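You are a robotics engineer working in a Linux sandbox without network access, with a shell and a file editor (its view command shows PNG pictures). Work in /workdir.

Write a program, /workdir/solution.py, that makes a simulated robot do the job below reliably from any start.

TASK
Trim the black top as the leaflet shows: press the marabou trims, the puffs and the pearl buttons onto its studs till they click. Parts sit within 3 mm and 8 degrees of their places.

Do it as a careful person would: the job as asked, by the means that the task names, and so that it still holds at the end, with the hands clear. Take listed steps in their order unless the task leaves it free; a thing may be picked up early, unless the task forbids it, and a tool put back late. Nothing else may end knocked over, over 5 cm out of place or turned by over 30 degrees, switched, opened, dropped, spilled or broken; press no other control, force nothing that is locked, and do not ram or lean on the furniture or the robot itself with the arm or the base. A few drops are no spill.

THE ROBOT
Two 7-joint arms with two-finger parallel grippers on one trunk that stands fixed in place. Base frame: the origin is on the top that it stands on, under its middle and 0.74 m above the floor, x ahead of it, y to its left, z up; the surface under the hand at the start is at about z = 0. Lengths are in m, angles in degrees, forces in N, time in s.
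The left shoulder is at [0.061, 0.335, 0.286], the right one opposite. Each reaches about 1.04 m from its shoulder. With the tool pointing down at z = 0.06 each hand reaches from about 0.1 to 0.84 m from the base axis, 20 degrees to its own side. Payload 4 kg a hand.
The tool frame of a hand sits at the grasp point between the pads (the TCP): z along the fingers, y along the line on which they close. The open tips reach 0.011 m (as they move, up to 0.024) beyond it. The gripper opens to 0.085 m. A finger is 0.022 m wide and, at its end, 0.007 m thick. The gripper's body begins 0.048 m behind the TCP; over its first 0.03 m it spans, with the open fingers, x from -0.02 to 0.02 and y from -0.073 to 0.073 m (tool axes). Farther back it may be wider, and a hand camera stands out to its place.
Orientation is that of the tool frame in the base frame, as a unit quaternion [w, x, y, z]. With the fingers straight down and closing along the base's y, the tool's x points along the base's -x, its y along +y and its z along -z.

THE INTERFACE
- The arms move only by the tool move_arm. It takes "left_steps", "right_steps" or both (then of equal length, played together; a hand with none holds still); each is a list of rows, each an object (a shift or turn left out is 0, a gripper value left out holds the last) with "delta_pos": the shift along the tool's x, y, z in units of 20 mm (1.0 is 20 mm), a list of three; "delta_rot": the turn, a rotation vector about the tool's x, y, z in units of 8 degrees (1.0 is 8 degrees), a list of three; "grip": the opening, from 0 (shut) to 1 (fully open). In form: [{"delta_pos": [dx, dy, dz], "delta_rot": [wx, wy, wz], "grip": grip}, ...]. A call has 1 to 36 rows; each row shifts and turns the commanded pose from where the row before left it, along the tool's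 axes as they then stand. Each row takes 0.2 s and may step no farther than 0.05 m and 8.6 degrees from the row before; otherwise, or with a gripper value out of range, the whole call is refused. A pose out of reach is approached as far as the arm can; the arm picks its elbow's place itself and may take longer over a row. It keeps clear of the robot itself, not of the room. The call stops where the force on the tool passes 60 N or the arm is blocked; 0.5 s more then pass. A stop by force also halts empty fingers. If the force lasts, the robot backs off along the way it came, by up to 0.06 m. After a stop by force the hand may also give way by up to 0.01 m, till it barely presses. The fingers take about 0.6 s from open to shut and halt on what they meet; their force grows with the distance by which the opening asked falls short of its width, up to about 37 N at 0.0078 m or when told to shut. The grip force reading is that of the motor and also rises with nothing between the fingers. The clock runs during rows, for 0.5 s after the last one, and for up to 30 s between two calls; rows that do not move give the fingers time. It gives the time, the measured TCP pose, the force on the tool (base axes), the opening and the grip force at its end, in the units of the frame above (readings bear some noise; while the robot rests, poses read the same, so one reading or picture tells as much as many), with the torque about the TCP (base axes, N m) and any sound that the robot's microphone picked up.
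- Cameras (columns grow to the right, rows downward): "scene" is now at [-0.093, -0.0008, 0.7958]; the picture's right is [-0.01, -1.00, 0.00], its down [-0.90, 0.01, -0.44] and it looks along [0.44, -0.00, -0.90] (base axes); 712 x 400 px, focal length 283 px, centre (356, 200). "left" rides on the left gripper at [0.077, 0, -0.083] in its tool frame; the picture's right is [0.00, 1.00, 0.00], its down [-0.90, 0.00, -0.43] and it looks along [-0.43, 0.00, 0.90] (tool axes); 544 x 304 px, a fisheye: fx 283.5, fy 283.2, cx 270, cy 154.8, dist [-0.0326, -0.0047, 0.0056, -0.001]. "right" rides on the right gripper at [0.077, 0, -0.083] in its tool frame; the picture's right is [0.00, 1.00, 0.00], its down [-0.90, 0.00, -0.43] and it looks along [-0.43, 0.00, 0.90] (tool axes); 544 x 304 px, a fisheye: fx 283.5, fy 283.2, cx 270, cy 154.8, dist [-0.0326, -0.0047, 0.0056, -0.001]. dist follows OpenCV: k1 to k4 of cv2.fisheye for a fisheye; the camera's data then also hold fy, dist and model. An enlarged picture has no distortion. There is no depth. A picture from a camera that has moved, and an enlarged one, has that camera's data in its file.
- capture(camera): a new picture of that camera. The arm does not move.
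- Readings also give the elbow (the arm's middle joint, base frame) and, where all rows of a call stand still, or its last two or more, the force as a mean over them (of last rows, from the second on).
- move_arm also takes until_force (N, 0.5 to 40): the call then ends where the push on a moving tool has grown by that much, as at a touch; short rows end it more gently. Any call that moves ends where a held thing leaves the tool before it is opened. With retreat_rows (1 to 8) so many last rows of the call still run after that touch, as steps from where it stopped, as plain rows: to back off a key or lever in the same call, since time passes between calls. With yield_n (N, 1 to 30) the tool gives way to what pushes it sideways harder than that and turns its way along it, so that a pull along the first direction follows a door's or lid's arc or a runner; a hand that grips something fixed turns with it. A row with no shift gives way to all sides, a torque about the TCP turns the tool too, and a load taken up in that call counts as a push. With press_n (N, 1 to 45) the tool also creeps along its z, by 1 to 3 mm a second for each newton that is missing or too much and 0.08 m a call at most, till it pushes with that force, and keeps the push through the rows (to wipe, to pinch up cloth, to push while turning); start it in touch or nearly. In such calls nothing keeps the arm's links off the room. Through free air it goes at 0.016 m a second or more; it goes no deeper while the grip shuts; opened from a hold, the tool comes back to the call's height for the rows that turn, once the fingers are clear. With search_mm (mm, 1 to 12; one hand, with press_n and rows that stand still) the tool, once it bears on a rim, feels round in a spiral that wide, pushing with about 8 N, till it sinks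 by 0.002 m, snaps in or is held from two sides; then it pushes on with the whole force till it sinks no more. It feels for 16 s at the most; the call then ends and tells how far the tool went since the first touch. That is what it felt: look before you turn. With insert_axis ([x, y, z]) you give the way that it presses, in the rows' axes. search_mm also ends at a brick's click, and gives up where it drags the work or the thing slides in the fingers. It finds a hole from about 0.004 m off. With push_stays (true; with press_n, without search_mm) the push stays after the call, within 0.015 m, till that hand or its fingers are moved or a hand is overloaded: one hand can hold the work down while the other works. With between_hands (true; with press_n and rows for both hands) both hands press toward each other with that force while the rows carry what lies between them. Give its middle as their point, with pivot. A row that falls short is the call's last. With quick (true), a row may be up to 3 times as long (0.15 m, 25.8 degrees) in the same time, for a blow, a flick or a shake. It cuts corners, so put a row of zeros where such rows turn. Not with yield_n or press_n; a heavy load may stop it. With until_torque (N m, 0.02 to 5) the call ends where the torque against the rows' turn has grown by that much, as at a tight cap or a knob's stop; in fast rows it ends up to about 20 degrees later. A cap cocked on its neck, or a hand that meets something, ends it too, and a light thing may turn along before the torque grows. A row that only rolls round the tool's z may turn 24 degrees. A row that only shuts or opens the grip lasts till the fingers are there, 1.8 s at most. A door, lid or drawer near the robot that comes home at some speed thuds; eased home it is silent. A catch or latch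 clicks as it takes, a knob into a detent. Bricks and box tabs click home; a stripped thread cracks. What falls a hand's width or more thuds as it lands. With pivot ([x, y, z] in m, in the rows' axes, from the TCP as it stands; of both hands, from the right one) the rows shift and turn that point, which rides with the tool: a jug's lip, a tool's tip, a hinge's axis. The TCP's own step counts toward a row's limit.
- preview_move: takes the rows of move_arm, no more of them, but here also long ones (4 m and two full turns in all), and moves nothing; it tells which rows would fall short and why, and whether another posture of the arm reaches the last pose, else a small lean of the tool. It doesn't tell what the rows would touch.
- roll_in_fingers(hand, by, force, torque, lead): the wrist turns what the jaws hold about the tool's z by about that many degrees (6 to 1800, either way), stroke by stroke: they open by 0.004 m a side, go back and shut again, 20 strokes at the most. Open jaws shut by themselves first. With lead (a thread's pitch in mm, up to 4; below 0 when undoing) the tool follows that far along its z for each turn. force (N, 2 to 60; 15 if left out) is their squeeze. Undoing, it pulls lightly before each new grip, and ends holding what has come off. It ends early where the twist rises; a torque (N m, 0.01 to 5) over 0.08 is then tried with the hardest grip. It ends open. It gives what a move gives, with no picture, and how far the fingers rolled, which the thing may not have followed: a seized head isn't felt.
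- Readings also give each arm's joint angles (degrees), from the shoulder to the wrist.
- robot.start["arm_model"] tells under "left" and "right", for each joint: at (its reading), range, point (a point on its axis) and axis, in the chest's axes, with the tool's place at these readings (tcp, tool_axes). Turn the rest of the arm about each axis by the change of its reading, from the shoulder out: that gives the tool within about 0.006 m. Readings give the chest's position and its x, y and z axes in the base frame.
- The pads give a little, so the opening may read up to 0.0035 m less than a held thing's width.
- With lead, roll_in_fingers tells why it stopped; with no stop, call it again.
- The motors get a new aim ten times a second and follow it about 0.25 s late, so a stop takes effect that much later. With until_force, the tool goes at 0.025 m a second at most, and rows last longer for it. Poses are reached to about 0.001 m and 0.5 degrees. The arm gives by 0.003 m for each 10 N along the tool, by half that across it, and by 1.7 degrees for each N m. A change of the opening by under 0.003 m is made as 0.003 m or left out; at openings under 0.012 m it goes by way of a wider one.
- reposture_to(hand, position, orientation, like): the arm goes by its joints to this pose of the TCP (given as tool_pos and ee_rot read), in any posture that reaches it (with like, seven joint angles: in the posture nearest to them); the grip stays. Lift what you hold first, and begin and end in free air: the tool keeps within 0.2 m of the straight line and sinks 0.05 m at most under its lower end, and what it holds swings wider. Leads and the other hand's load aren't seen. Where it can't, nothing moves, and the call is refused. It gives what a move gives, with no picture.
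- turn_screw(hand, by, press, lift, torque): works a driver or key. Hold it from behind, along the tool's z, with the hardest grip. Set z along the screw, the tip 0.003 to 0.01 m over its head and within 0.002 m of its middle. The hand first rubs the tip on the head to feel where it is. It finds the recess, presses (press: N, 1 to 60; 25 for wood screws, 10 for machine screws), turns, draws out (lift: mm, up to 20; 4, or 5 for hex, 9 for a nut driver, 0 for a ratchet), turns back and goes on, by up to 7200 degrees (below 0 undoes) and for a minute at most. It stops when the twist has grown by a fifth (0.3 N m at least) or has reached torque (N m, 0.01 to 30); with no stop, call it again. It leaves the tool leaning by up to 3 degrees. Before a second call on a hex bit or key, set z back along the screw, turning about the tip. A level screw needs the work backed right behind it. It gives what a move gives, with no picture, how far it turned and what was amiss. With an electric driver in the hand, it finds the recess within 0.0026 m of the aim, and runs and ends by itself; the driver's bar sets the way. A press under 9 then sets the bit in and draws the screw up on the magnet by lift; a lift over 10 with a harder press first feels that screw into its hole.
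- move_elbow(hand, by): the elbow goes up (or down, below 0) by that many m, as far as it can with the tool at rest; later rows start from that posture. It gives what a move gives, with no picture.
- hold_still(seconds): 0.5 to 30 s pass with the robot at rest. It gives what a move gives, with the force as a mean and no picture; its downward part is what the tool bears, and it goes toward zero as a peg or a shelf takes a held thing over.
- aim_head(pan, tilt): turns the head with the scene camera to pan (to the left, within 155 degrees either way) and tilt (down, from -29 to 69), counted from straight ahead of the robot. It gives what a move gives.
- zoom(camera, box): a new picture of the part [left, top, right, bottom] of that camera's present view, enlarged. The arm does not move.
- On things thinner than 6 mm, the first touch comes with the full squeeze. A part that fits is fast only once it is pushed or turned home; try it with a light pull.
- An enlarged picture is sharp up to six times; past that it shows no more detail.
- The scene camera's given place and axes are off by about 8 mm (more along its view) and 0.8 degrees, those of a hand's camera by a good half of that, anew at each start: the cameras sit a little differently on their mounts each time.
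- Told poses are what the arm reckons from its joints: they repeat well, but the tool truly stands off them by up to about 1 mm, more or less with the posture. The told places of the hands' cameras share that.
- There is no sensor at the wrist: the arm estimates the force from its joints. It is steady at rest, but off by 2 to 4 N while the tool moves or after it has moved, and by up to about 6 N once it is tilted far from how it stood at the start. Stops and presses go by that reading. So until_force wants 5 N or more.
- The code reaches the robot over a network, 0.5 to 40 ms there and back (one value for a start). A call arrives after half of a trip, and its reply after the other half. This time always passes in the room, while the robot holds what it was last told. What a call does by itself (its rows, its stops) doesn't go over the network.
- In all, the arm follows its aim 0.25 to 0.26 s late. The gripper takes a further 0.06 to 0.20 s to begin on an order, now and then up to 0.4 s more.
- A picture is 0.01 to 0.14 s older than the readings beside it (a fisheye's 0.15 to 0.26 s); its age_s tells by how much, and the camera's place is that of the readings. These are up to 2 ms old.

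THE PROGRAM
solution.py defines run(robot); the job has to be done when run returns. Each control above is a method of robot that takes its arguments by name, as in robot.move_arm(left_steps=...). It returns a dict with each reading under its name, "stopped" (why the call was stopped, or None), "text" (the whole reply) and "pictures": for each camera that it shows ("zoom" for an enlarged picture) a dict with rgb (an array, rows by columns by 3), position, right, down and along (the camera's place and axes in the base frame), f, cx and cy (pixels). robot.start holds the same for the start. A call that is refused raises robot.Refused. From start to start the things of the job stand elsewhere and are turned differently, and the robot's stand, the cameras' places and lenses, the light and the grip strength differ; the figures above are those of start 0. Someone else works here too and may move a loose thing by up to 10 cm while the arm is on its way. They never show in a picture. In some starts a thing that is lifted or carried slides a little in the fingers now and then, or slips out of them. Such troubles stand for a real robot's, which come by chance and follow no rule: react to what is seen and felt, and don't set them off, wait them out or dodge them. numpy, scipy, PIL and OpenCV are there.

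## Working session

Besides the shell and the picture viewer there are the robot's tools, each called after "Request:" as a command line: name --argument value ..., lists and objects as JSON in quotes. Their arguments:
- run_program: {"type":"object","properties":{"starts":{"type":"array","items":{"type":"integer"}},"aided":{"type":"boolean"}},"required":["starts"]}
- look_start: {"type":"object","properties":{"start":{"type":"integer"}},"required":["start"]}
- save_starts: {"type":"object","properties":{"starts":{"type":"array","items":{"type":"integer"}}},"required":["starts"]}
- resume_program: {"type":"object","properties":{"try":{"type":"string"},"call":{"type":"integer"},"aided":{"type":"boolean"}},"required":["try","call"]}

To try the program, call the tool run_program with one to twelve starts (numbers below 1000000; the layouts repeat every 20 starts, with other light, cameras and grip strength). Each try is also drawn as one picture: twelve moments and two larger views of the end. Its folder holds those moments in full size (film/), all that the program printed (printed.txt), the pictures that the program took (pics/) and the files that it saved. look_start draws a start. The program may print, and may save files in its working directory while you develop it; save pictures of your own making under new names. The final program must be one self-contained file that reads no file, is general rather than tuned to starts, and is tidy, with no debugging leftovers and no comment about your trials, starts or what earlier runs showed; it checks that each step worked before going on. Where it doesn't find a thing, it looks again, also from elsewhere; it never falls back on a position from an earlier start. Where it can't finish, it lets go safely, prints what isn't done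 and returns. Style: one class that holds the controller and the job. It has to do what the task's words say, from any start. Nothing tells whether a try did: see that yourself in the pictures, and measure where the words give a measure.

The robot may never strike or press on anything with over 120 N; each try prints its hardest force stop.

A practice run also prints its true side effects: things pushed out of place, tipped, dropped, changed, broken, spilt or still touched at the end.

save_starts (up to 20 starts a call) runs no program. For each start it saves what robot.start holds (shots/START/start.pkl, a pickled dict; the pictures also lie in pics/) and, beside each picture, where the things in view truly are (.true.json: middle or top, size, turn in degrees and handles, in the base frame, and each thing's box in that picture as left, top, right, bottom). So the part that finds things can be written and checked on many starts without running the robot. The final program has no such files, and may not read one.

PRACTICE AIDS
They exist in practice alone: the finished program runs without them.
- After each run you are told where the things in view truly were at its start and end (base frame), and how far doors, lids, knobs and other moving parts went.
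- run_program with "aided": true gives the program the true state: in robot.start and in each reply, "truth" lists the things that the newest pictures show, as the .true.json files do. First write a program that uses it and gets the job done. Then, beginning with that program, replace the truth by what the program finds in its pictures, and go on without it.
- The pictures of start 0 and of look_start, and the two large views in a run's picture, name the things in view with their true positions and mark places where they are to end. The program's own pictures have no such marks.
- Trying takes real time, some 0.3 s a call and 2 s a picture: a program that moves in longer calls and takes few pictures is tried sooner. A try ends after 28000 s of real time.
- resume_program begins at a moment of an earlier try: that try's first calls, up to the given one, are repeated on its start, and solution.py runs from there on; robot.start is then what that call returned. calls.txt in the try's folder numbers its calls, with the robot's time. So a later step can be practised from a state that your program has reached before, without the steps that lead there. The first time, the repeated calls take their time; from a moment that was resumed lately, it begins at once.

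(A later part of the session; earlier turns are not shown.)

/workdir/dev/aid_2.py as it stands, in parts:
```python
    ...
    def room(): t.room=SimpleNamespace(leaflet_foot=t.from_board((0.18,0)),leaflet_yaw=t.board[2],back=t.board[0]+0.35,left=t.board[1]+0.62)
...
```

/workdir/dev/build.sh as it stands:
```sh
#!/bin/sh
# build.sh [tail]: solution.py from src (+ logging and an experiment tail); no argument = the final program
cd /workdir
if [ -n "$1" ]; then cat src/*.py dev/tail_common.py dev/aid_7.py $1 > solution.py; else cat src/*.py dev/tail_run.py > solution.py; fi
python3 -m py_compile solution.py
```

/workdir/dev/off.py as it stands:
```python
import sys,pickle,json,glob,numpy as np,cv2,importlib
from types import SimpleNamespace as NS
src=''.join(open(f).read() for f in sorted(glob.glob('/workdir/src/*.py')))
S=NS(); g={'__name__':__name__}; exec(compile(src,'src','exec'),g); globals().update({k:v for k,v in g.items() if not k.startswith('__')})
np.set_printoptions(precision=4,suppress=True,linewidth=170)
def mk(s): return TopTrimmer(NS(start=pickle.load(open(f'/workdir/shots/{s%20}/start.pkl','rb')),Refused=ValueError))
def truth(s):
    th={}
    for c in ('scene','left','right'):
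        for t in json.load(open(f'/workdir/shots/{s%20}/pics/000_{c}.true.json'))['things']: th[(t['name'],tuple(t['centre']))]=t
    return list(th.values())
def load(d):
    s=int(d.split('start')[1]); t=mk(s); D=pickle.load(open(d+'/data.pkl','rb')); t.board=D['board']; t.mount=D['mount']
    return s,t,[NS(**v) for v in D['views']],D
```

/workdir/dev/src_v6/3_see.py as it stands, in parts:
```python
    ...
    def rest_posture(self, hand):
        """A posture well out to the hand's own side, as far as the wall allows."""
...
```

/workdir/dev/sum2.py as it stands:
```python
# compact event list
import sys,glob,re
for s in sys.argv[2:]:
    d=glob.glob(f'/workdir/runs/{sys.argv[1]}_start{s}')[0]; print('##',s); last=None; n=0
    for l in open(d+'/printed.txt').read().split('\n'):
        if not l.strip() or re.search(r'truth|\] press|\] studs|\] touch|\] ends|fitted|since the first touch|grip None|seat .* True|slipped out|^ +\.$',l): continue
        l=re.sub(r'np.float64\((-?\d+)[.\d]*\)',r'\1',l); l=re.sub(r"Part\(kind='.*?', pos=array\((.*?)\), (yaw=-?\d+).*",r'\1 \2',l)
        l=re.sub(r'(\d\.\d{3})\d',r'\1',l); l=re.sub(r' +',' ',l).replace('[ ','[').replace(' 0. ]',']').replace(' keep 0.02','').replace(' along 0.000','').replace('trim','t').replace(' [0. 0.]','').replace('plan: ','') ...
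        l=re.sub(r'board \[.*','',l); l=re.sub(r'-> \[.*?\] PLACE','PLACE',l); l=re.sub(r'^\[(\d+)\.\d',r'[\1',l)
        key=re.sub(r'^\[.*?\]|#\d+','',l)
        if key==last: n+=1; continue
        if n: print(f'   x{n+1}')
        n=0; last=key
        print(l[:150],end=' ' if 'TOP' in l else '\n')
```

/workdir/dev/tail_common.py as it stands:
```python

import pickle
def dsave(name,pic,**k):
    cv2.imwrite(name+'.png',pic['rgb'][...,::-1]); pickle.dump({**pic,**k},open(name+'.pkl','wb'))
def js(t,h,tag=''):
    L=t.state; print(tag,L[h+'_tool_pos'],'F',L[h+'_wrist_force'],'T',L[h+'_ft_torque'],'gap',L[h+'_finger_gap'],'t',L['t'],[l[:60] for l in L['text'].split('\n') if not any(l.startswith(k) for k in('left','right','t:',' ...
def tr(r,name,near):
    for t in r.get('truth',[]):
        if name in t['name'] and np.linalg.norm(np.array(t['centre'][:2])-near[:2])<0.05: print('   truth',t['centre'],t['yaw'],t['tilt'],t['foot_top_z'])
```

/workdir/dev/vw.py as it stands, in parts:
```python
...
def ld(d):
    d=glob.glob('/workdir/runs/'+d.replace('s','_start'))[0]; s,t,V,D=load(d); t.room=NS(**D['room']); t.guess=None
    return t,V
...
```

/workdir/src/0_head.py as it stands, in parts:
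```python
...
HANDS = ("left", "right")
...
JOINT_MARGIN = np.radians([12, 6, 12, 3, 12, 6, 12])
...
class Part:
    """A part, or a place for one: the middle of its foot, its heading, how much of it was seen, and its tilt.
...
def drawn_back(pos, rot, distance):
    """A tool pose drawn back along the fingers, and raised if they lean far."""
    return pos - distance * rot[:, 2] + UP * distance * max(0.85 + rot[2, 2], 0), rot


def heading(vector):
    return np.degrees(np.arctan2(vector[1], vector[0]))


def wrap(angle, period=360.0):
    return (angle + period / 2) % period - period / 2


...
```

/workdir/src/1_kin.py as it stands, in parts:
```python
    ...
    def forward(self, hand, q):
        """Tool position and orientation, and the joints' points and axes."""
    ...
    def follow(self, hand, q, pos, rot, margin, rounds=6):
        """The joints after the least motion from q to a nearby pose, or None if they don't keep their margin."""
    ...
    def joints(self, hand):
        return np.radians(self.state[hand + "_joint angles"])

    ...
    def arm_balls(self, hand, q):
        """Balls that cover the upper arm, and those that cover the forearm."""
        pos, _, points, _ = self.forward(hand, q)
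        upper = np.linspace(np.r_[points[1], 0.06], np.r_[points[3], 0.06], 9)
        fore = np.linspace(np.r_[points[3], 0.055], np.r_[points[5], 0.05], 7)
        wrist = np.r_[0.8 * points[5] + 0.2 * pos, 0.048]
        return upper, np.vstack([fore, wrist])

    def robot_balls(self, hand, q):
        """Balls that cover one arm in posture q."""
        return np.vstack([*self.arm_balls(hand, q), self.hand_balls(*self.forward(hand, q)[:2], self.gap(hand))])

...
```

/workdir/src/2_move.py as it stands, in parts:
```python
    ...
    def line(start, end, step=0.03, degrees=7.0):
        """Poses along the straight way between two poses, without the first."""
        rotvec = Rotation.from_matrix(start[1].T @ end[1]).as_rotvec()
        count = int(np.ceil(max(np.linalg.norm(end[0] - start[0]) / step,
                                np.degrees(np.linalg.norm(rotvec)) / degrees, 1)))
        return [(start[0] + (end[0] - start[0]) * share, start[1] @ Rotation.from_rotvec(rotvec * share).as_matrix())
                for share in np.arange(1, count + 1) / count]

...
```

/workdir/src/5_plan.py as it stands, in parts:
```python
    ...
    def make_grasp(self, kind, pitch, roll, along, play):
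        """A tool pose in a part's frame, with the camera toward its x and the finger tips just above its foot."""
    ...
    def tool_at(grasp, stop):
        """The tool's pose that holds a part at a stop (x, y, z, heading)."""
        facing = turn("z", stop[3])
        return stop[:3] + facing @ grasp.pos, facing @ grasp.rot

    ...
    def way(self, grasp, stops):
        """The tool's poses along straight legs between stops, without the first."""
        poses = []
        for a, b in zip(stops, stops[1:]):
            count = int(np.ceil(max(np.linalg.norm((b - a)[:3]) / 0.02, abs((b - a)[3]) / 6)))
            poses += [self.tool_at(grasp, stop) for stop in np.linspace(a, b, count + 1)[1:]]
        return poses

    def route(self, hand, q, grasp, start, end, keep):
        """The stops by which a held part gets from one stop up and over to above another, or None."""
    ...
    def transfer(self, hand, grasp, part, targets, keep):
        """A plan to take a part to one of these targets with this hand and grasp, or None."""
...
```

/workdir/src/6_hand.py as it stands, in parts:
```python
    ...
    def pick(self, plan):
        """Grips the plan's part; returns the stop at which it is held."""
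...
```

Request:
run_program --starts '[2,1,7,12]' --aided true

```text
start 2: the program ran to its end; ended at 477 s after 218 calls; force stops 0; side effects: none; picture: runs/041_start2/film.png
truly, at the start (base frame, m): marabou trim middle [0.24, 0.378, 0.01], turned -116.0 degrees; marabou trim middle [0.332, 0.501, 0.01], turned 68.0 degrees; marabou trim middle [0.495, 0.446, 0.01], turned 119.0 degrees; marabou trim middle [0.537, -0.254, 0.01], turned -74.0 degrees; marabou trim middle [0.322, -0.278, 0.01], turned 96.0 degrees; marabou trim middle [0.396, -0.409, 0.01], turned 86.0 degrees; marabou puff middle [0.348, 0.381, 0.014], turned -78.0 degrees; marabou puff middle [0.374, 0.316, 0.014], turned 22.0 degrees; pearl button middle [0.458, -0.222, 0.007], turned 171.0 degrees; pearl button middle [0.268, -0.361, 0.007], turned -156.0 degrees; pearl button middle [0.648, -0.263, 0.007], turned -36.0 degrees; trimming leaflet middle [0.594, 0.05, 0.133], turned -90.0 degrees
truly, at the end (base frame, m): marabou trim middle [0.24, 0.378, 0.01], turned -116.0 degrees; marabou trim middle [0.332, 0.501, 0.01], turned 68.0 degrees; marabou trim middle [0.495, 0.446, 0.01], turned 119.0 degrees; marabou trim middle [0.537, -0.254, 0.01], turned -74.0 degrees; marabou trim middle [0.322, -0.278, 0.01], turned 96.0 degrees; marabou trim middle [0.396, -0.409, 0.01], turned 86.0 degrees; marabou puff middle [0.455, -0.045, 0.037], turned -75.0 degrees; marabou puff middle [0.374, 0.316, 0.014], turned 22.0 degrees; pearl button middle [0.458, -0.222, 0.007], turned 171.0 degrees; pearl button middle [0.34, 0.05, 0.029], turned -156.0 degrees; pearl button middle [0.297, 0.05, 0.029], turned 25.0 degrees
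 470.7 s] PLACED 3
[ 476.4 s] NO PUT white trim
                                                                                                                                                                                                                                                                                                                                                                                                                                                                                                                                                                                                                                                                                                                                                                                                                                                                                                                                                                                                                                                                                                                                                                                                                                                                                                                                                                                                                                                                                                                                                                                                                                                                                                                                                                                                                                                                                                                                                                                                                                                                                                                                                                                                                                                                                                                                                                                                                                                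                                                                                                  .

start 1: the program ran to its end; ended at 705 s after 350 calls; force stops 0; side effects: none; picture: runs/041_start1/film.png
truly, at the start (base frame, m): marabou trim middle [0.197, 0.482, 0.01], turned -94.0 degrees; marabou trim middle [0.655, 0.481, 0.01], turned 0.0 degrees; marabou trim middle [0.488, 0.612, 0.01], turned -87.0 degrees; marabou trim middle [0.568, -0.185, 0.01], turned 70.0 degrees; marabou trim middle [0.123, 0.044, 0.01], turned -136.0 degrees; marabou trim middle [0.146, -0.175, 0.01], turned -116.0 degrees; marabou puff middle [0.572, 0.545, 0.014], turned 97.0 degrees; marabou puff middle [0.598, 0.628, 0.014], turned -149.0 degrees; pearl button middle [0.353, -0.134, 0.007], turned 85.0 degrees; pearl button middle [0.499, -0.291, 0.007], turned -173.0 degrees; pearl button middle [0.371, -0.061, 0.007], turned -103.0 degrees; trimming leaflet middle [0.637, 0.229, 0.133], turned -88.0 degrees
truly, at the end (base frame, m): marabou trim middle [0.197, 0.482, 0.01], turned -94.0 degrees; marabou trim middle [0.653, 0.475, 0.01], turned 14.0 degrees; marabou trim middle [0.488, 0.612, 0.01], turned -87.0 degrees; marabou trim middle [0.568, -0.185, 0.01], turned 70.0 degrees; marabou trim middle [0.123, 0.044, 0.01], turned -136.0 degrees; marabou trim middle [0.146, -0.175, 0.01], turned -116.0 degrees; marabou puff middle [0.572, 0.545, 0.014], turned 97.0 degrees; marabou puff middle [0.505, 0.105, 0.037], turned -169.0 degrees; pearl button middle [0.347, 0.2, 0.029], turned 85.0 degrees; pearl button middle [0.39, 0.2, 0.029], turned -159.0 degrees; pearl button middle [0.371, -0.061, 0.007], turned -103.0 degrees
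 696.3 s] PLACED 3
[ 703.0 s] NO PUT white trim
                                                                                                                                                                                                                                                                                                                                                                                                                                                                                                                                                                                                                                                                                                                                                                                                                                                                                                                                                                                                                                                                                                                                                                                                                                                                                                                                                                                                                                                                                                                                                                                                                                                                                                                                                                                                                                                                                                                                                                                                                                                                                                                                                                                                                                                                                                                                                                                                                                                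                                                                                                  .

start 7: the program ran to its end; ended at 775 s after 244 calls; force stops 0; side effects: none; picture: runs/041_start7/film.png
truly, at the start (base frame, m): marabou trim middle [0.237, 0.399, 0.01], turned -175.0 degrees; marabou trim middle [0.539, 0.43, 0.01], turned 62.0 degrees; marabou trim middle [0.51, 0.303, 0.01], turned -76.0 degrees; marabou trim middle [0.19, -0.423, 0.01], turned 125.0 degrees; marabou trim middle [0.546, -0.342, 0.01], turned 96.0 degrees; marabou trim middle [0.194, -0.306, 0.01], turned -143.0 degrees; marabou puff middle [0.349, 0.347, 0.014], turned 47.0 degrees; marabou puff middle [0.331, 0.273, 0.014], turned -75.0 degrees; pearl button middle [0.303, -0.308, 0.007], turned 137.0 degrees; pearl button middle [0.409, -0.356, 0.007], turned -45.0 degrees; pearl button middle [0.346, -0.304, 0.007], turned -97.0 degrees; trimming leaflet middle [0.541, -0.007, 0.133], turned -91.0 degrees
truly, at the end (base frame, m): marabou trim middle [0.237, 0.399, 0.01], turned -175.0 degrees; marabou trim middle [0.539, 0.43, 0.01], turned 62.0 degrees; marabou trim middle [0.51, 0.303, 0.01], turned -76.0 degrees; marabou trim middle [0.19, -0.423, 0.01], turned 125.0 degrees; marabou trim middle [0.546, -0.342, 0.01], turned 96.0 degrees; marabou trim middle [0.194, -0.306, 0.01], turned -143.0 degrees; marabou puff middle [0.59, 0.226, 0.014], turned 91.0 degrees; marabou puff middle [0.331, 0.273, 0.014], turned -75.0 degrees; pearl button middle [0.303, -0.308, 0.007], turned 137.0 degrees; pearl button middle [0.29, 0.0, 0.029], turned -60.0 degrees; pearl button middle [0.247, 0.0, 0.029], turned -97.0 degrees
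 766.5 s] PLACED 2
[ 773.3 s] NO PUT white trim
                                                                                                                                                                                                                                                                                                                                                                                                                                                                                                                                                                                                                                                                                                                                                                                                                                                                                                                                                                                                                                                                                                                                                                                                                                                                                                                                                                                                                                                                                                                                                                                                                                                                                                                                                                                                                                                                                                                                                                                                                                                                                                                                                                                                                                                                                                                                                                                                                                                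                                                                                                  .

start 12: the program ran to its end; ended at 202 s after 106 calls; force stops 0; side effects: none; picture: runs/041_start12/film.png
truly, at the start (base frame, m): marabou trim middle [0.348, 0.388, 0.01], turned -173.0 degrees; marabou trim middle [0.481, 0.316, 0.01], turned -110.0 degrees; marabou trim middle [0.167, 0.224, 0.01], turned -156.0 degrees; marabou trim middle [0.6, -0.461, 0.01], turned -47.0 degrees; marabou trim middle [0.402, -0.276, 0.01], turned -145.0 degrees; marabou trim middle [0.256, -0.301, 0.01], turned -114.0 degrees; marabou puff middle [0.683, 0.26, 0.014], turned -87.0 degrees; marabou puff middle [0.402, 0.282, 0.014], turned -156.0 degrees; pearl button middle [0.574, -0.324, 0.007], turned 61.0 degrees; pearl button middle [0.61, -0.255, 0.007], turned 75.0 degrees; pearl button middle [0.408, -0.348, 0.007], turned 99.0 degrees; trimming leaflet middle [0.643, 0.004, 0.133], turned -92.0 degrees
truly, at the end (base frame, m): marabou trim middle [0.348, 0.388, 0.01], turned -173.0 degrees; marabou trim middle [0.481, 0.316, 0.01], turned -110.0 degrees; marabou trim middle [0.167, 0.224, 0.01], turned -156.0 degrees; marabou trim middle [0.6, -0.461, 0.01], turned -47.0 degrees; marabou trim middle [0.402, -0.276, 0.01], turned -145.0 degrees; marabou trim middle [0.256, -0.301, 0.01], turned -114.0 degrees; marabou puff middle [0.683, 0.26, 0.014], turned -87.0 degrees; marabou puff middle [0.402, 0.282, 0.014], turned -156.0 degrees; pearl button middle [0.574, -0.324, 0.007], turned 61.0 degrees; pearl button middle [0.39, 0.0, 0.029], turned 74.0 degrees; pearl button middle [0.408, -0.348, 0.007], turned 99.0 degrees
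5 s] NO PUT button
[ 200.4 s] NO PUT white trim
                                                                                                                                                                                                                                                                                                                                                                                                                                                                                                                                                                                                                                                                                                                                                                                                                                                                                                                                                                                                                                                                                                                                                                                                                                                                                                                                                                                                                                                                                                                                                                                                                                                                                                                                                                                                                                                                                                                                                                                                                                                                                                                                                                                                                                                                                                                                                                                                                                                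                                                                                                  .
```

```bash
cd /workdir; python3 dev/sum2.py 041 2 1 7 12 | grep -v "stray.*None" | cut -c1-130 | awk '{k=$0; sub(/^\[[0-9]+\] /,"",k); gsub(/#[0-9]+/,"",k); if (c[k]++<30 || $0 ~ /^##|PUT|PLACED/) print}' | grep -v "behind False" | head -130
```

```text
## 2
[79] PUT button (0.09, 0.014)
[79] behind True
[79] #18 button [0.266 -0.360] yaw 0 tilt 0.0 -> [0.603 -0.174] spot right [-17. 0.] along 0.003 keep 0.004
[117] behind True
[117] #23 button [0.603 -0.174] yaw -0 tilt 0.0 -> [0.476 -0.310] spot right [-45. 0.] along 0.011 keep 0.01
[158] #24 button [0.476 -0.310] yaw -0 tilt 0.0 PLACE right
[195] PLACED 1
[201] PUT puff (0.055, 0.024)
[201] behind True
[201] #31 puff [0.348 0.381] yaw 0 tilt 0.0 -> [0.638 0.283] spot left [-35. 0.] along 0.012 keep 0.004
[249] #35 puff [0.638 0.283] yaw -0 tilt 0.0 -> [0.436 0.369] spot left [-35. 0.] along 0.015 keep 0.005
 ! move_arm 291.9 ['the left upper arm leant on something, up to 52 N', 'hardest press of base, trunk or arm so far: 52 N']
 ! move_arm 292.8 ['the left upper arm leant on something, up to 50 N', 'hardest press of base, trunk or arm so far: 52 N']
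 ! move_arm 294.4 ['the left upper arm leant on something, up to 66 N', 'hardest press of base, trunk or arm so far: 64 N', 'stopp
[294] #36 puff [0.436 0.369] yaw -0 tilt 0.0 PLACE left
 ! move_arm 296.8 ['hardest press of base, trunk or arm so far: 64 N']
 ! hold_still 310.6 ['hardest press of base, trunk or arm so far: 64 N']
 ! move_arm 311.6 ['hardest press of base, trunk or arm so far: 64 N']
 ! move_arm 314.0 ['hardest press of base, trunk or arm so far: 64 N']
 ! hold_still 315.0 ['hardest press of base, trunk or arm so far: 64 N']
 ! move_arm 316.1 ['hardest press of base, trunk or arm so far: 64 N']
 ! hold_still 317.1 ['hardest press of base, trunk or arm so far: 64 N']
 ! move_arm 322.7 ['hardest press of base, trunk or arm so far: 64 N']
 ! hold_still 323.7 ['hardest press of base, trunk or arm so far: 64 N']
 ! move_arm 324.6 ['hardest press of base, trunk or arm so far: 64 N']
 ! move_arm 326.5 ['hardest press of base, trunk or arm so far: 64 N']
 ! move_arm 329.6 ['hardest press of base, trunk or arm so far: 64 N']
 ! move_arm 331.1 ['hardest press of base, trunk or arm so far: 64 N']
 ! move_arm 332.8 ['hardest press of base, trunk or arm so far: 64 N']
 ! move_arm 334.6 ['hardest press of base, trunk or arm so far: 64 N']
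 ! move_arm 336.3 ['hardest press of base, trunk or arm so far: 64 N']
 ! move_arm 338.1 ['hardest press of base, trunk or arm so far: 64 N']
 ! move_arm 339.2 ['hardest press of base, trunk or arm so far: 64 N']
[339] PLACED 2
[346] PUT button (0.075, 0.016)
[346] behind True
[346] #43 button [0.645 -0.262] yaw 0 tilt 0.0 -> [0.618 -0.176] spot right [-17. 0.] along 0.003 keep 0.004
 ! move_arm 353.5 ['hardest press of base, trunk or arm so far: 64 N']
 ! hold_still 362.6 ['hardest press of base, trunk or arm so far: 64 N']
 ! move_arm 364.1 ['hardest press of base, trunk or arm so far: 64 N']
 ! move_arm 366.4 ['hardest press of base, trunk or arm so far: 64 N']
 ! hold_still 367.4 ['hardest press of base, trunk or arm so far: 64 N']
 ! move_arm 368.6 ['hardest press of base, trunk or arm so far: 64 N']
 ! move_arm 376.3 ['hardest press of base, trunk or arm so far: 64 N']
 ! move_arm 382.0 ['hardest press of base, trunk or arm so far: 64 N']
 ! move_arm 382.9 ['hardest press of base, trunk or arm so far: 64 N']
 ! move_arm 383.8 ['hardest press of base, trunk or arm so far: 64 N']
 ! move_arm 384.9 ['hardest press of base, trunk or arm so far: 64 N']
[390] behind True
[390] #48 button [0.618 -0.176] yaw -0 tilt 0.0 -> [0.476 -0.310] spot right [-45. 0.] along 0.011 keep 0.01
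 ! move_arm 407.4 ['hardest press of base, trunk or arm so far: 64 N']
 ! hold_still 413.2 ['hardest press of base, trunk or arm so far: 64 N']
 ! move_arm 414.6 ['hardest press of base, trunk or arm so far: 64 N']
 ! move_arm 417.1 ['hardest press of base, trunk or arm so far: 64 N']
 ! move_arm 418.2 ['hardest press of base, trunk or arm so far: 64 N']
 ! move_arm 421.7 ['hardest press of base, trunk or arm so far: 64 N']
 ! move_arm 427.4 ['hardest press of base, trunk or arm so far: 64 N']
 ! move_arm 428.1 ['hardest press of base, trunk or arm so far: 64 N']
 ! move_arm 429.0 ['hardest press of base, trunk or arm so far: 64 N']
 ! move_arm 430.1 ['hardest press of base, trunk or arm so far: 64 N']
[430] #49 button [0.476 -0.310] yaw -0 tilt 0.0 PLACE right
 ! move_arm 431.6 ['hardest press of base, trunk or arm so far: 64 N']
 ! hold_still 442.3 ['hardest press of base, trunk or arm so far: 64 N']
 ! move_arm 443.3 ['hardest press of base, trunk or arm so far: 64 N']
 ! move_arm 445.7 ['hardest press of base, trunk or arm so far: 64 N']
 ! hold_still 446.7 ['hardest press of base, trunk or arm so far: 64 N']
 ! move_arm 447.8 ['hardest press of base, trunk or arm so far: 64 N']
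 ! hold_still 448.8 ['hardest press of base, trunk or arm so far: 64 N']
 ! move_arm 454.4 ['hardest press of base, trunk or arm so far: 64 N']
 ! hold_still 455.4 ['hardest press of base, trunk or arm so far: 64 N']
 ! move_arm 456.2 ['hardest press of base, trunk or arm so far: 64 N']
 ! move_arm 457.4 ['hardest press of base, trunk or arm so far: 64 N']
 ! move_arm 460.1 ['hardest press of base, trunk or arm so far: 64 N']
 ! move_arm 461.4 ['hardest press of base, trunk or arm so far: 64 N']
 ! move_arm 463.1 ['hardest press of base, trunk or arm so far: 64 N']
 ! move_arm 464.8 ['hardest press of base, trunk or arm so far: 64 N']
 ! move_arm 466.5 ['hardest press of base, trunk or arm so far: 64 N']
 ! move_arm 468.2 ['hardest press of base, trunk or arm so far: 64 N']
 ! move_arm 469.6 ['hardest press of base, trunk or arm so far: 64 N']
 ! move_arm 470.7 ['hardest press of base, trunk or arm so far: 64 N']
[470] PLACED 3
[476] NO PUT white t
## 1
[81] PUT button (0.09, 0.014)
[81] behind True
[81] #18 button [0.498 -0.292] yaw 0 tilt 0.0 -> [0.654 0.005] spot right [-17. 0.] along 0.003 keep 0.004
[130] behind True
[130] #23 button [0.654 0.005] yaw 2 tilt 0.0 -> [0.527 -0.080] spot right [-35. 0.] along 0.007 keep 0.01
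[170] #24 button [0.527 -0.080] yaw 2 tilt 0.0 PLACE right
[208] PLACED 1
[214] PUT puff (0.055, 0.024)
[214] behind True
[214] #31 puff [0.599 0.627] yaw 0 tilt 0.0 -> [0.689 0.465] spot left [-25. 0.] along 0.012 keep 0.004
[259] #36 puff [0.689 0.465] yaw 2 tilt 0.0 -> [0.407 0.519] spot left [-35. 0.] along 0.015 keep 0.005
[283] there is no room for the fingers beside the puff
[291] search #43 puff
[331] behind True
[331] #47 puff [0.691 0.458] yaw 0 tilt 0.0 -> [0.407 0.519] spot left [-45. 0.] along 0.006 keep 0.004
[389] #48 puff [0.407 0.519] yaw 0 tilt 0.0 PLACE left
[443] TAMP
[450] the puff hasn't clicked
[457] stray #58 puff score 1.00 [0.488, 0.117 , 0.021] yaw=0
[457] #58 puff [0.488 0.117 0.018 ] yaw 0 tilt None -> [0.487 -0.080] spot left
[527] the puff lies upright
[527] #62 puff [0.491 -0.082] yaw 0 tilt 0 PLACE right
[565] PLACED 2
[572] PUT button (0.09, 0.014)
[572] behind True
[572] #69 button [0.351 -0.135] yaw 0 tilt 0.0 -> [0.654 0.005] spot right [-17. 0.] along 0.003 keep 0.004
[617] behind True
[617] #74 button [0.654 0.005] yaw 2 tilt 0.0 -> [0.527 -0.080] spot right [-35. 0.] along 0.007 keep 0.01
[656] #75 button [0.527 -0.080] yaw 2 tilt 0.0 PLACE right
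[696] PLACED 3
[703] NO PUT white t
## 7
[78] PUT button (0.09, 0.014)
[78] behind True
[78] #18 button [0.409 -0.355] yaw 0 tilt 0.0 -> [0.555 -0.231] spot right [-25. 0.] along 0.004 keep 0.004
[121] behind True
[121] #23 button [0.555 -0.231] yaw -1 tilt 0.0 -> [0.427 -0.319] spot right [-35. 0.] along 0.007 keep 0.01
[158] #24 button [0.427 -0.319] yaw -1 tilt 0.0 PLACE right
[196] PLACED 1
[202] PUT puff (0.055, 0.024)
[202] behind True
[202] #31 puff [0.349 0.347] yaw 0 tilt 0.0 -> [0.590 0.226] spot left [-35. 0.] along 0.012 keep 0.004
[251] the puff can't be reached
   x12
[628] PLACED 1
[630] PUT button (0.06, 0.018)
```

```bash
cd /workdir
grep -n "" runs/041_start2/printed.txt | awk -F: '$1>=40 && $1<=75' | cut -c1-330 | grep -v "hardest press of base, trunk or arm so far: 64 N'\]$"; awk '$2>245 && $2<312' runs/041_start2/calls.txt | cut -c1-100; ls runs/041_start2/film; grep -l "leant" runs/*/printed.txt
```

```text
40:[ 294.4 s] behind False
41:[ 294.4 s] plan: #36 puff [0.4364 0.3698 0.    ] yaw -0 tilt 0.0 -> [ 0.4549 -0.0452  0.0237] PLACE left [0. 0.] along 0.000 keep 0.02
47:      #37 truth u puff [0.438, 0.378, 0.014] in tool [-1.  2. 15.] yaw -75.0 tilt 0 z [0.0, 0.028]
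48:[ 315.0 s] ends [-1.  -0.6]
50:[ 316.1 s] grip None gap 0.0347 force 43.9
52:      #38 truth u puff [0.44, 0.38, 0.014] in tool [-2. -1. 16.] yaw -75.0 tilt 1 z [0.0, 0.029]
53:[ 317.1 s] ends [-1.2 -0.4]
56:      #39 truth u puff [0.454, -0.045, 0.071] in tool [-1.  0. 15.] yaw -75.0 tilt 1 z [0.057, 0.086]
57:[ 323.7 s] studs [ 1.   0.4 -0. ]
61:[ 329.6 s] touch [ 0.1 -0.5  5.4] F [0.2, -0.3, -0.5]
63:[ 331.1 s] touch [ 0.  -0.5  5.4] F [0.8, -0.3, 0.0]
65:[ 332.8 s] press 15 : [ 0.4563 -0.0458  0.0525] F [0.0, 0.3, 13.4] gap 0.0347 fast False []
67:[ 334.6 s] press 25 : [ 0.4558 -0.0458  0.0516] F [0.0, 0.7, 23.4] gap 0.0347 fast True ['snap']
69:[ 336.3 s] press 5 : [ 0.4558 -0.0458  0.0516] F [3.6, -2.0, 4.5] gap 0.0347 fast True []
70:[ 336.3 s] seat puff True off [-0.7 -0.5 -1.1]
73:[ 339.2 s] PLACED 2
74:[ 346.1 s] PUT button (0.075, 0.016)
75:[ 346.1 s] behind True
109 248.4 s reposture_to
110 249.1 s reposture_to
111 249.2 s zoom
112 249.2 s zoom
113 249.2 s zoom
114 270.0 s reposture_to
115 270.8 s move_arm
116 276.3 s reposture_to
117 277.3 s hold_still
118 277.4 s zoom
119 278.4 s move_arm
120 280.7 s move_arm
121 281.8 s move_arm
122 285.6 s move_arm
123 291.9 s move_arm
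124 292.8 s move_arm
125 294.4 s move_arm
126 295.9 s reposture_to
127 296.8 s move_arm
128 299.5 s reposture_to
129 307.9 s reposture_to
130 309.5 s reposture_to
131 310.6 s hold_still
132 310.6 s zoom
133 311.6 s move_arm
00_0s.png
01_23s.png
02_52s.png
03_75s.png
04_98s.png
05_135s.png
06_176s.png
07_222s.png
08_270s.png
09_325s.png
10_407s.png
11_477s.png
runs/005_start0/printed.txt
runs/041_start2/printed.txt
```

```bash
cd /workdir; grep -n "def rest_posture" -A32 src/3_see.py; sed -n 1,45p src/3_see.py
```

```text
182:    def rest_posture(self, hand):
183-        """A posture well out to the hand's own side, as far as the wall allows."""
184-        side = 1 if hand == "left" else -1
185-        for bearing in range(55, -20, -5):
186-            pos = self.arms[hand].shoulder + turn("z", side * bearing) @ [0.33, 0, -0.05]
187-            q = self.posture(hand, pos, pointing_down(side * bearing))
188-            balls = np.vstack([self.arm_balls(hand, q)[1], self.hand_balls(*self.forward(hand, q)[:2], FULL_GAP)])
189-            if (self.room_clearance(balls[:, :3]) - balls[:, 3]).min() > 0.06:
190-                break
191-        return q
192-
193-    def park(self, *hands):
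194-        """Takes these arms to their rest, unless they are there."""
195-        for hand in hands:
196-            rest = self.rest_posture(hand)
197-            self.resting[hand] = self.robot_balls(hand, rest)
198-            if np.abs(self.joints(hand) - rest).max() > 0.03:
199-                self.swing(hand, rest)

    # ------------------------------------------------------------------ cameras

    def make_view(self, camera, picture):
        """A pinhole picture, with what is needed to measure in it."""
        return SimpleNamespace(
            camera=camera, rgb=picture["rgb"], position=np.array(picture["position"]), f=picture["f"],
            axes=np.column_stack([picture["right"], picture["down"], picture["along"]]),
            centre=np.array([picture["cx"], picture["cy"]]) - 0.5,
            tools={hand: (*self.pose(hand), self.gap(hand)) for hand in HANDS},
            joints={hand: self.joints(hand) for hand in HANDS})

    def look(self, camera, window=None):
        """A new picture; `window` is (left, top, right, bottom) in focal lengths from the centre."""
        if camera in HANDS:
            self.call("hold_still", seconds=0.5)  # a hand's picture lags behind the readings
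        if window is None:
            return self.make_view(camera, self.robot.capture(camera=camera)["pictures"][camera])
        lens = self.robot.start["pictures"][camera]
        height, width = lens["rgb"].shape[:2]
        box = np.clip(np.multiply(window, lens["f"]) + [lens["cx"], lens["cy"]] * 2, 0, [width, height] * 2)
        reply = self.robot.zoom(camera=camera, box=[int(edge) for edge in box])
        return self.make_view(camera, reply["pictures"]["zoom"])

    def scene_look(self, points):
        """An enlarged picture from the head that holds these points."""
        view = self.scene_view
        spread = (self.project(view, points) - view.centre) / view.f
        return self.look("scene", np.r_[spread.min(axis=0), spread.max(axis=0)])

    def camera_pose(self, view, mount=None):
        """The told pose of a camera, corrected for how it sits on its mount."""
        mount = self.mount[view.camera] if mount is None else mount
        return view.position + view.axes @ mount[:3], view.axes @ cv2.Rodrigues(mount[3:])[0]

    def project(self, view, points):
        position, axes = self.camera_pose(view)
        local = (points - position) @ axes
        return view.centre + view.f * local[..., :2] / np.maximum(local[..., 2:], 1e-3)

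    def on_level(self, view, pixels, z, mount=None):
        """Where the rays through these pixels meet the level z."""
        position, axes = self.camera_pose(view, mount)
        flat = (pixels - view.centre) / view.f
        rays = flat @ axes[:, :2].T + axes[:, 2]
```

```bash
cd /workdir; sed -n 30,40p runs/041_start2/printed.txt | cut -c1-420; cd dev; cat > t48.py <<'E'
from vw import *
t,V=ld('041s2'); print(t.room)
t.resting={h:t.robot_balls(h,t.rest_posture(h)) for h in HANDS}
for i in range(33,39):
    v=V[i]; q=v.joints['left']; print(i,v.camera,round(v.t,1),np.degrees(q).round(),v.tools['left'][0],'elbow',t.forward('left',q)[2][3],[(p['kind'],p['pos'][:2].round(3).tolist()) for p in v.parts if p['kind']=='puff'])
v=V[35]; print(np.degrees(t.arms['left'].limits).T)
E
python3 t48.py
```

```text
[ 201.2 s] PUT puff (0.055, 0.024)
[ 201.2 s] behind True
[ 201.2 s] plan: #31 puff [0.3489 0.3813 0.    ] yaw 0 tilt 0.0 -> [0.6386 0.2838 0.    ] spot left [-35.   0.] along 0.012 keep 0.0045
[ 231.3 s] grip None gap 0.0339 force 44.0
[ 249.1 s] behind False
[ 249.1 s] plan: #35 puff [0.6386 0.2838 0.    ] yaw -0 tilt 0.0 -> [0.4364 0.3698 0.    ] spot left [-35.   0.] along 0.015 keep 0.005
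[ 281.8 s] grip None gap 0.0336 force 43.8
      ! move_arm 291.9 ['the left upper arm leant on something, up to 52 N', 'hardest press of base, trunk or arm so far: 52 N']
      ! move_arm 292.8 ['the left upper arm leant on something, up to 50 N', 'hardest press of base, trunk or arm so far: 52 N']
      ! move_arm 294.4 ['the left upper arm leant on something, up to 66 N', 'hardest press of base, trunk or arm so far: 64 N', 'stopped in row 2 (left hand): the arm was blocked (upper arm on something outside); the commanded pose is now the measured one']
[ 294.4 s] behind False
namespace(leaflet=array([ 0.5949,  0.0498, -0.0051]), back=np.float64(0.6936021339885865), left=np.float64(0.6931745852320351))
33 scene 249.1 [-41.   8.  -2. 112.   0.  60.  -0.] [0.3129 0.5419 0.2359] elbow [0.1003 0.3725 0.7024] [('puff', [0.375, 0.316]), ('puff', [0.639, 0.284])]
34 scene 249.1 [-41.   8.  -2. 112.   0.  60.  -0.] [0.3129 0.5419 0.2359] elbow [0.1003 0.3725 0.7024] [('puff', [0.375, 0.316]), ('puff', [0.639, 0.284])]
35 left 277.3 [-43.  51. -40.  97.  -7.  31. -96.] [0.6092 0.335  0.0916] elbow [0.2932 0.5575 0.552 ] [('puff', [0.375, 0.316]), ('puff', [0.639, 0.284]), ('puff', [0.375, 0.316]), ('puff', [0.375, 0.315]), ('puff', [0.375, 0.316])]
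36 left 310.6 [ -7.  26.  -1. 116.   0.  37.  51.] [0.4364 0.37   0.1037] elbow [0.2444 0.3576 0.663 ] [('puff', [0.375, 0.316]), ('puff', [0.375, 0.316]), ('puff', [0.375, 0.315]), ('puff', [0.375, 0.316]), ('puff', [0.436, 0.37])]
37 left 315.0 [ -8.  37.  -0. 118.   1.  25.  51.] [0.4406 0.3785 0.0293] elbow [0.3079 0.3684 0.6235] [('puff', [0.375, 0.316]), ('puff', [0.375, 0.316]), ('puff', [0.375, 0.315]), ('puff', [0.375, 0.316]), ('puff', [0.439, 0.379]), ('puff', [0.375, 0.315])]
38 left 317.1 [ -8.  37.  -0. 118.   1.  25.  51.] [0.4407 0.3785 0.0295] elbow [0.3079 0.3684 0.6235] [('puff', [0.375, 0.316]), ('puff', [0.375, 0.316]), ('puff', [0.375, 0.315]), ('puff', [0.375, 0.316]), ('puff', [0.375, 0.315])]
[[-175. -126. -175.    2. -175. -117. -175.]
 [ 175.  126.  175.  145.  175.  117.  175.]]
```

View /workdir/runs/041_start2/film.png

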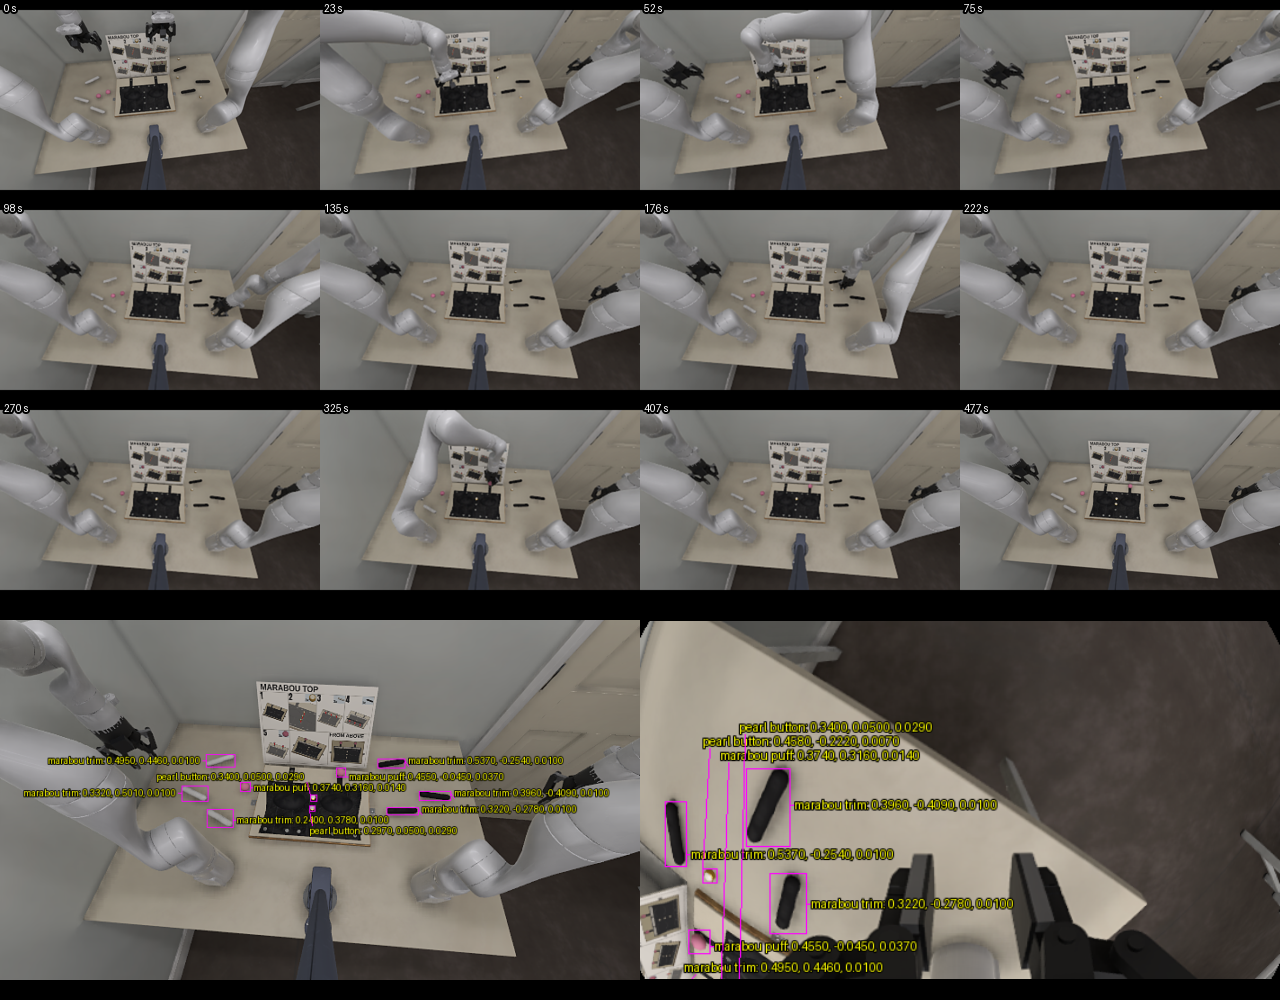

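```bash
cd /workdir/dev; cat > t49.py <<'E'
from vw import *
t,V=ld('041s2'); t.resting={h:t.robot_balls(h,t.rest_posture(h)) for h in HANDS}
q=V[35].joints['left']; pos,rot,_=V[35].tools['left']
g=t.make_grasp('puff',-35,0,0.008,.008); 
for along in (0,.005,.008,-.005,-.008):
    g=t.make_grasp('puff',-35,0,along,.008)
    if abs(g.pos[0]-.015)<.0012: break
yaw=heading((rot@g.rot.T)[:,0]); yaw=-np.degrees(q[0]+q[6])+wrap(yaw+np.degrees(q[0]+q[6])); print('yaw',yaw,g.pos)
part=Part('puff',np.array([.6386,.2838,0])); tg=Part('puff',np.array([.4364,.3698,0])); t.parts=[part]
P=t.transfer('left',g,part,[tg],.005); print(P.pick.yaw,P.put.yaw,np.degrees(P.pick.hover).round(),np.degrees(P.put.q).round())
def show(q,tag):
    up,fo=t.arm_balls('left',q); b=np.vstack([up,fo]); print(tag,np.degrees(q).round(),t.forward('left',q)[0],'elbow',t.forward('left',q)[2][3],'gap to wall',round((t.room.left-b[:,1]-b[:,3]).min(),3))
start,end=np.r_[part.pos,P.pick.yaw],np.r_[tg.pos,P.put.yaw]
for p in t.line((pos,rot),t.tool_at(g,start),.02): q=t.follow('left',q,*p,JOINT_MARGIN/6)
show(q,'grip'); stops=t.route('left',q,g,start,end,.003)
for i,p in enumerate(t.way(g,stops+[end])+[drawn_back(*t.tool_at(g,end),d) for d in (.025,.05,.075)]):
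    q=t.follow('left',q,*p,JOINT_MARGIN/6)
    if i%2==0 or i>14: show(q,i)
E
python3 t49.py; cat > aid_15.py <<'E'
def run(robot):
    s=robot.start; print({k:s[k] for k in s if k.startswith('left')})
E
cd ..; sh dev/build.sh dev/aid_15.py
```

```text
yaw 119.97554305018647 [ 0.0154 -0.      0.0281]
120.0 89.99999999999999 [-42.  51. -38.  97. -10.  32. -94.] [-44.  50. -19. 107. -23.  45. -41.]
grip [-36.  59. -37.  95.  -7.  23. -97.] [0.6305 0.297  0.0278] elbow [0.3446 0.5479 0.5061] gap to wall 0.085
0 [-37.  57. -38.  95.  -7.  25. -98.] [0.6305 0.2969 0.047 ] elbow [0.3367 0.5436 0.52  ] gap to wall 0.09
2 [-37.  52. -38.  95.  -8.  29. -99.] [0.6305 0.2969 0.085 ] elbow [0.3204 0.5343 0.5456] gap to wall 0.099
4 [-42.  52. -40.  96.  -8.  30. -97.] [0.614  0.3257 0.0851] elbow [0.302  0.554  0.5471] gap to wall 0.079
6 [-46.  52. -41.  98.  -6.  33. -92.] [0.5878 0.3408 0.0851] elbow [0.285  0.5709 0.5473] gap to wall 0.062
8 [-49.  52. -43. 100.  -4.  37. -87.] [0.5515 0.3415 0.0853] elbow [0.2708 0.5836 0.5471] gap to wall 0.05
10 [-52.  52. -45. 102.  -1.  40. -82.] [0.5172 0.3488 0.0852] elbow [0.2553 0.5953 0.5475] gap to wall 0.038
12 [-56.  52. -46. 104.   1.  44. -77.] [0.4848 0.3634 0.0852] elbow [0.2372 0.607  0.5483] gap to wall 0.026
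14 [-60.  52. -47. 105.   3.  47. -73.] [0.4525 0.3779 0.0852] elbow [0.2194 0.6167 0.5492] gap to wall 0.016
15 [-61.  52. -47. 106.   4.  49. -70.] [0.4363 0.3851 0.0852] elbow [0.2107 0.6209 0.5498] gap to wall 0.012
16 [-61.  54. -46. 106.   5.  47. -70.] [0.436  0.3848 0.066 ] elbow [0.2191 0.627  0.5378] gap to wall 0.006
17 [-60.  56. -44. 107.   6.  44. -70.] [0.436  0.3849 0.047 ] elbow [0.2275 0.633  0.5249] gap to wall 0.0
18 [-59.  58. -43. 107.   7.  42. -69.] [0.436  0.3849 0.028 ] elbow [0.2357 0.6385 0.5115] gap to wall -0.005
19 [-61.  56. -44. 105.   7.  47. -68.] [0.4364 0.3995 0.0493] elbow [0.2211 0.6371 0.524 ] gap to wall -0.004
20 [-63.  54. -46. 103.   6.  51. -68.] [0.4357 0.4135 0.0709] elbow [0.2072 0.6346 0.5359] gap to wall -0.001
21 [-65.  52. -47. 101.   5.  55. -67.] [0.4364 0.4282 0.0918] elbow [0.1954 0.6319 0.5457] gap to wall 0.001
```

Request:
resume_program --try "041_start2" --call 123

```text
start 2: the program ran to its end; ended at 292 s after 0 calls; force stops 0; side effects: trim puff is still touched; picture: runs/042_start2/film.png
truly, at the start (base frame, m): marabou trim middle [0.24, 0.378, 0.01], turned -116.0 degrees; marabou trim middle [0.332, 0.501, 0.01], turned 68.0 degrees; marabou trim middle [0.495, 0.446, 0.01], turned 119.0 degrees; marabou trim middle [0.537, -0.254, 0.01], turned -74.0 degrees; marabou trim middle [0.322, -0.278, 0.01], turned 96.0 degrees; marabou trim middle [0.396, -0.409, 0.01], turned 86.0 degrees; marabou puff middle [0.348, 0.381, 0.014], turned -78.0 degrees; marabou puff middle [0.374, 0.316, 0.014], turned 22.0 degrees; pearl button middle [0.458, -0.222, 0.007], turned 171.0 degrees; pearl button middle [0.268, -0.361, 0.007], turned -156.0 degrees; pearl button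 middle [0.648, -0.263, 0.007], turned -36.0 degrees; trimming leaflet middle [0.594, 0.05, 0.133], turned -90.0 degrees
truly, at the end (base frame, m): marabou trim middle [0.24, 0.378, 0.01], turned -116.0 degrees; marabou trim middle [0.332, 0.501, 0.01], turned 68.0 degrees; marabou trim middle [0.495, 0.446, 0.01], turned 119.0 degrees; marabou trim middle [0.537, -0.254, 0.01], turned -74.0 degrees; marabou trim middle [0.322, -0.278, 0.01], turned 96.0 degrees; marabou trim middle [0.396, -0.409, 0.01], turned 86.0 degrees; marabou puff middle [0.438, 0.378, 0.019], turned -75.0 degrees; marabou puff middle [0.374, 0.316, 0.014], turned 22.0 degrees; pearl button middle [0.458, -0.222, 0.007], turned 171.0 degrees; pearl button middle [0.34, 0.05, 0.029], turned -156.0 degrees; pearl button middle [0.648, -0.263, 0.007], turned -36.0 degrees; trimming leaflet middle [0.598, 0.06, 0.133], turned -89.0 degrees
{'left_tool_pos': [0.4379, 0.3916, 0.0336], 'left_ee_rot': [0.209, 0.676, 0.676, -0.203], 'left_wrist_force': [1.2, 0.0, -1.1], 'left_ft_torque': [-0.15, -0.04, -0.31], 'left_finger_gap': 0.0336, 'left_grip_force': 44.2, 'left_joint angles': [-59.0, 56.6, -42.4, 106.4, 6.3, 42.5, -68.2], 'left_elbow': [0.2342, 0.633, 0.521], "left joints allow a turn about the tool's z of": [300.0, -170.0]}
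```

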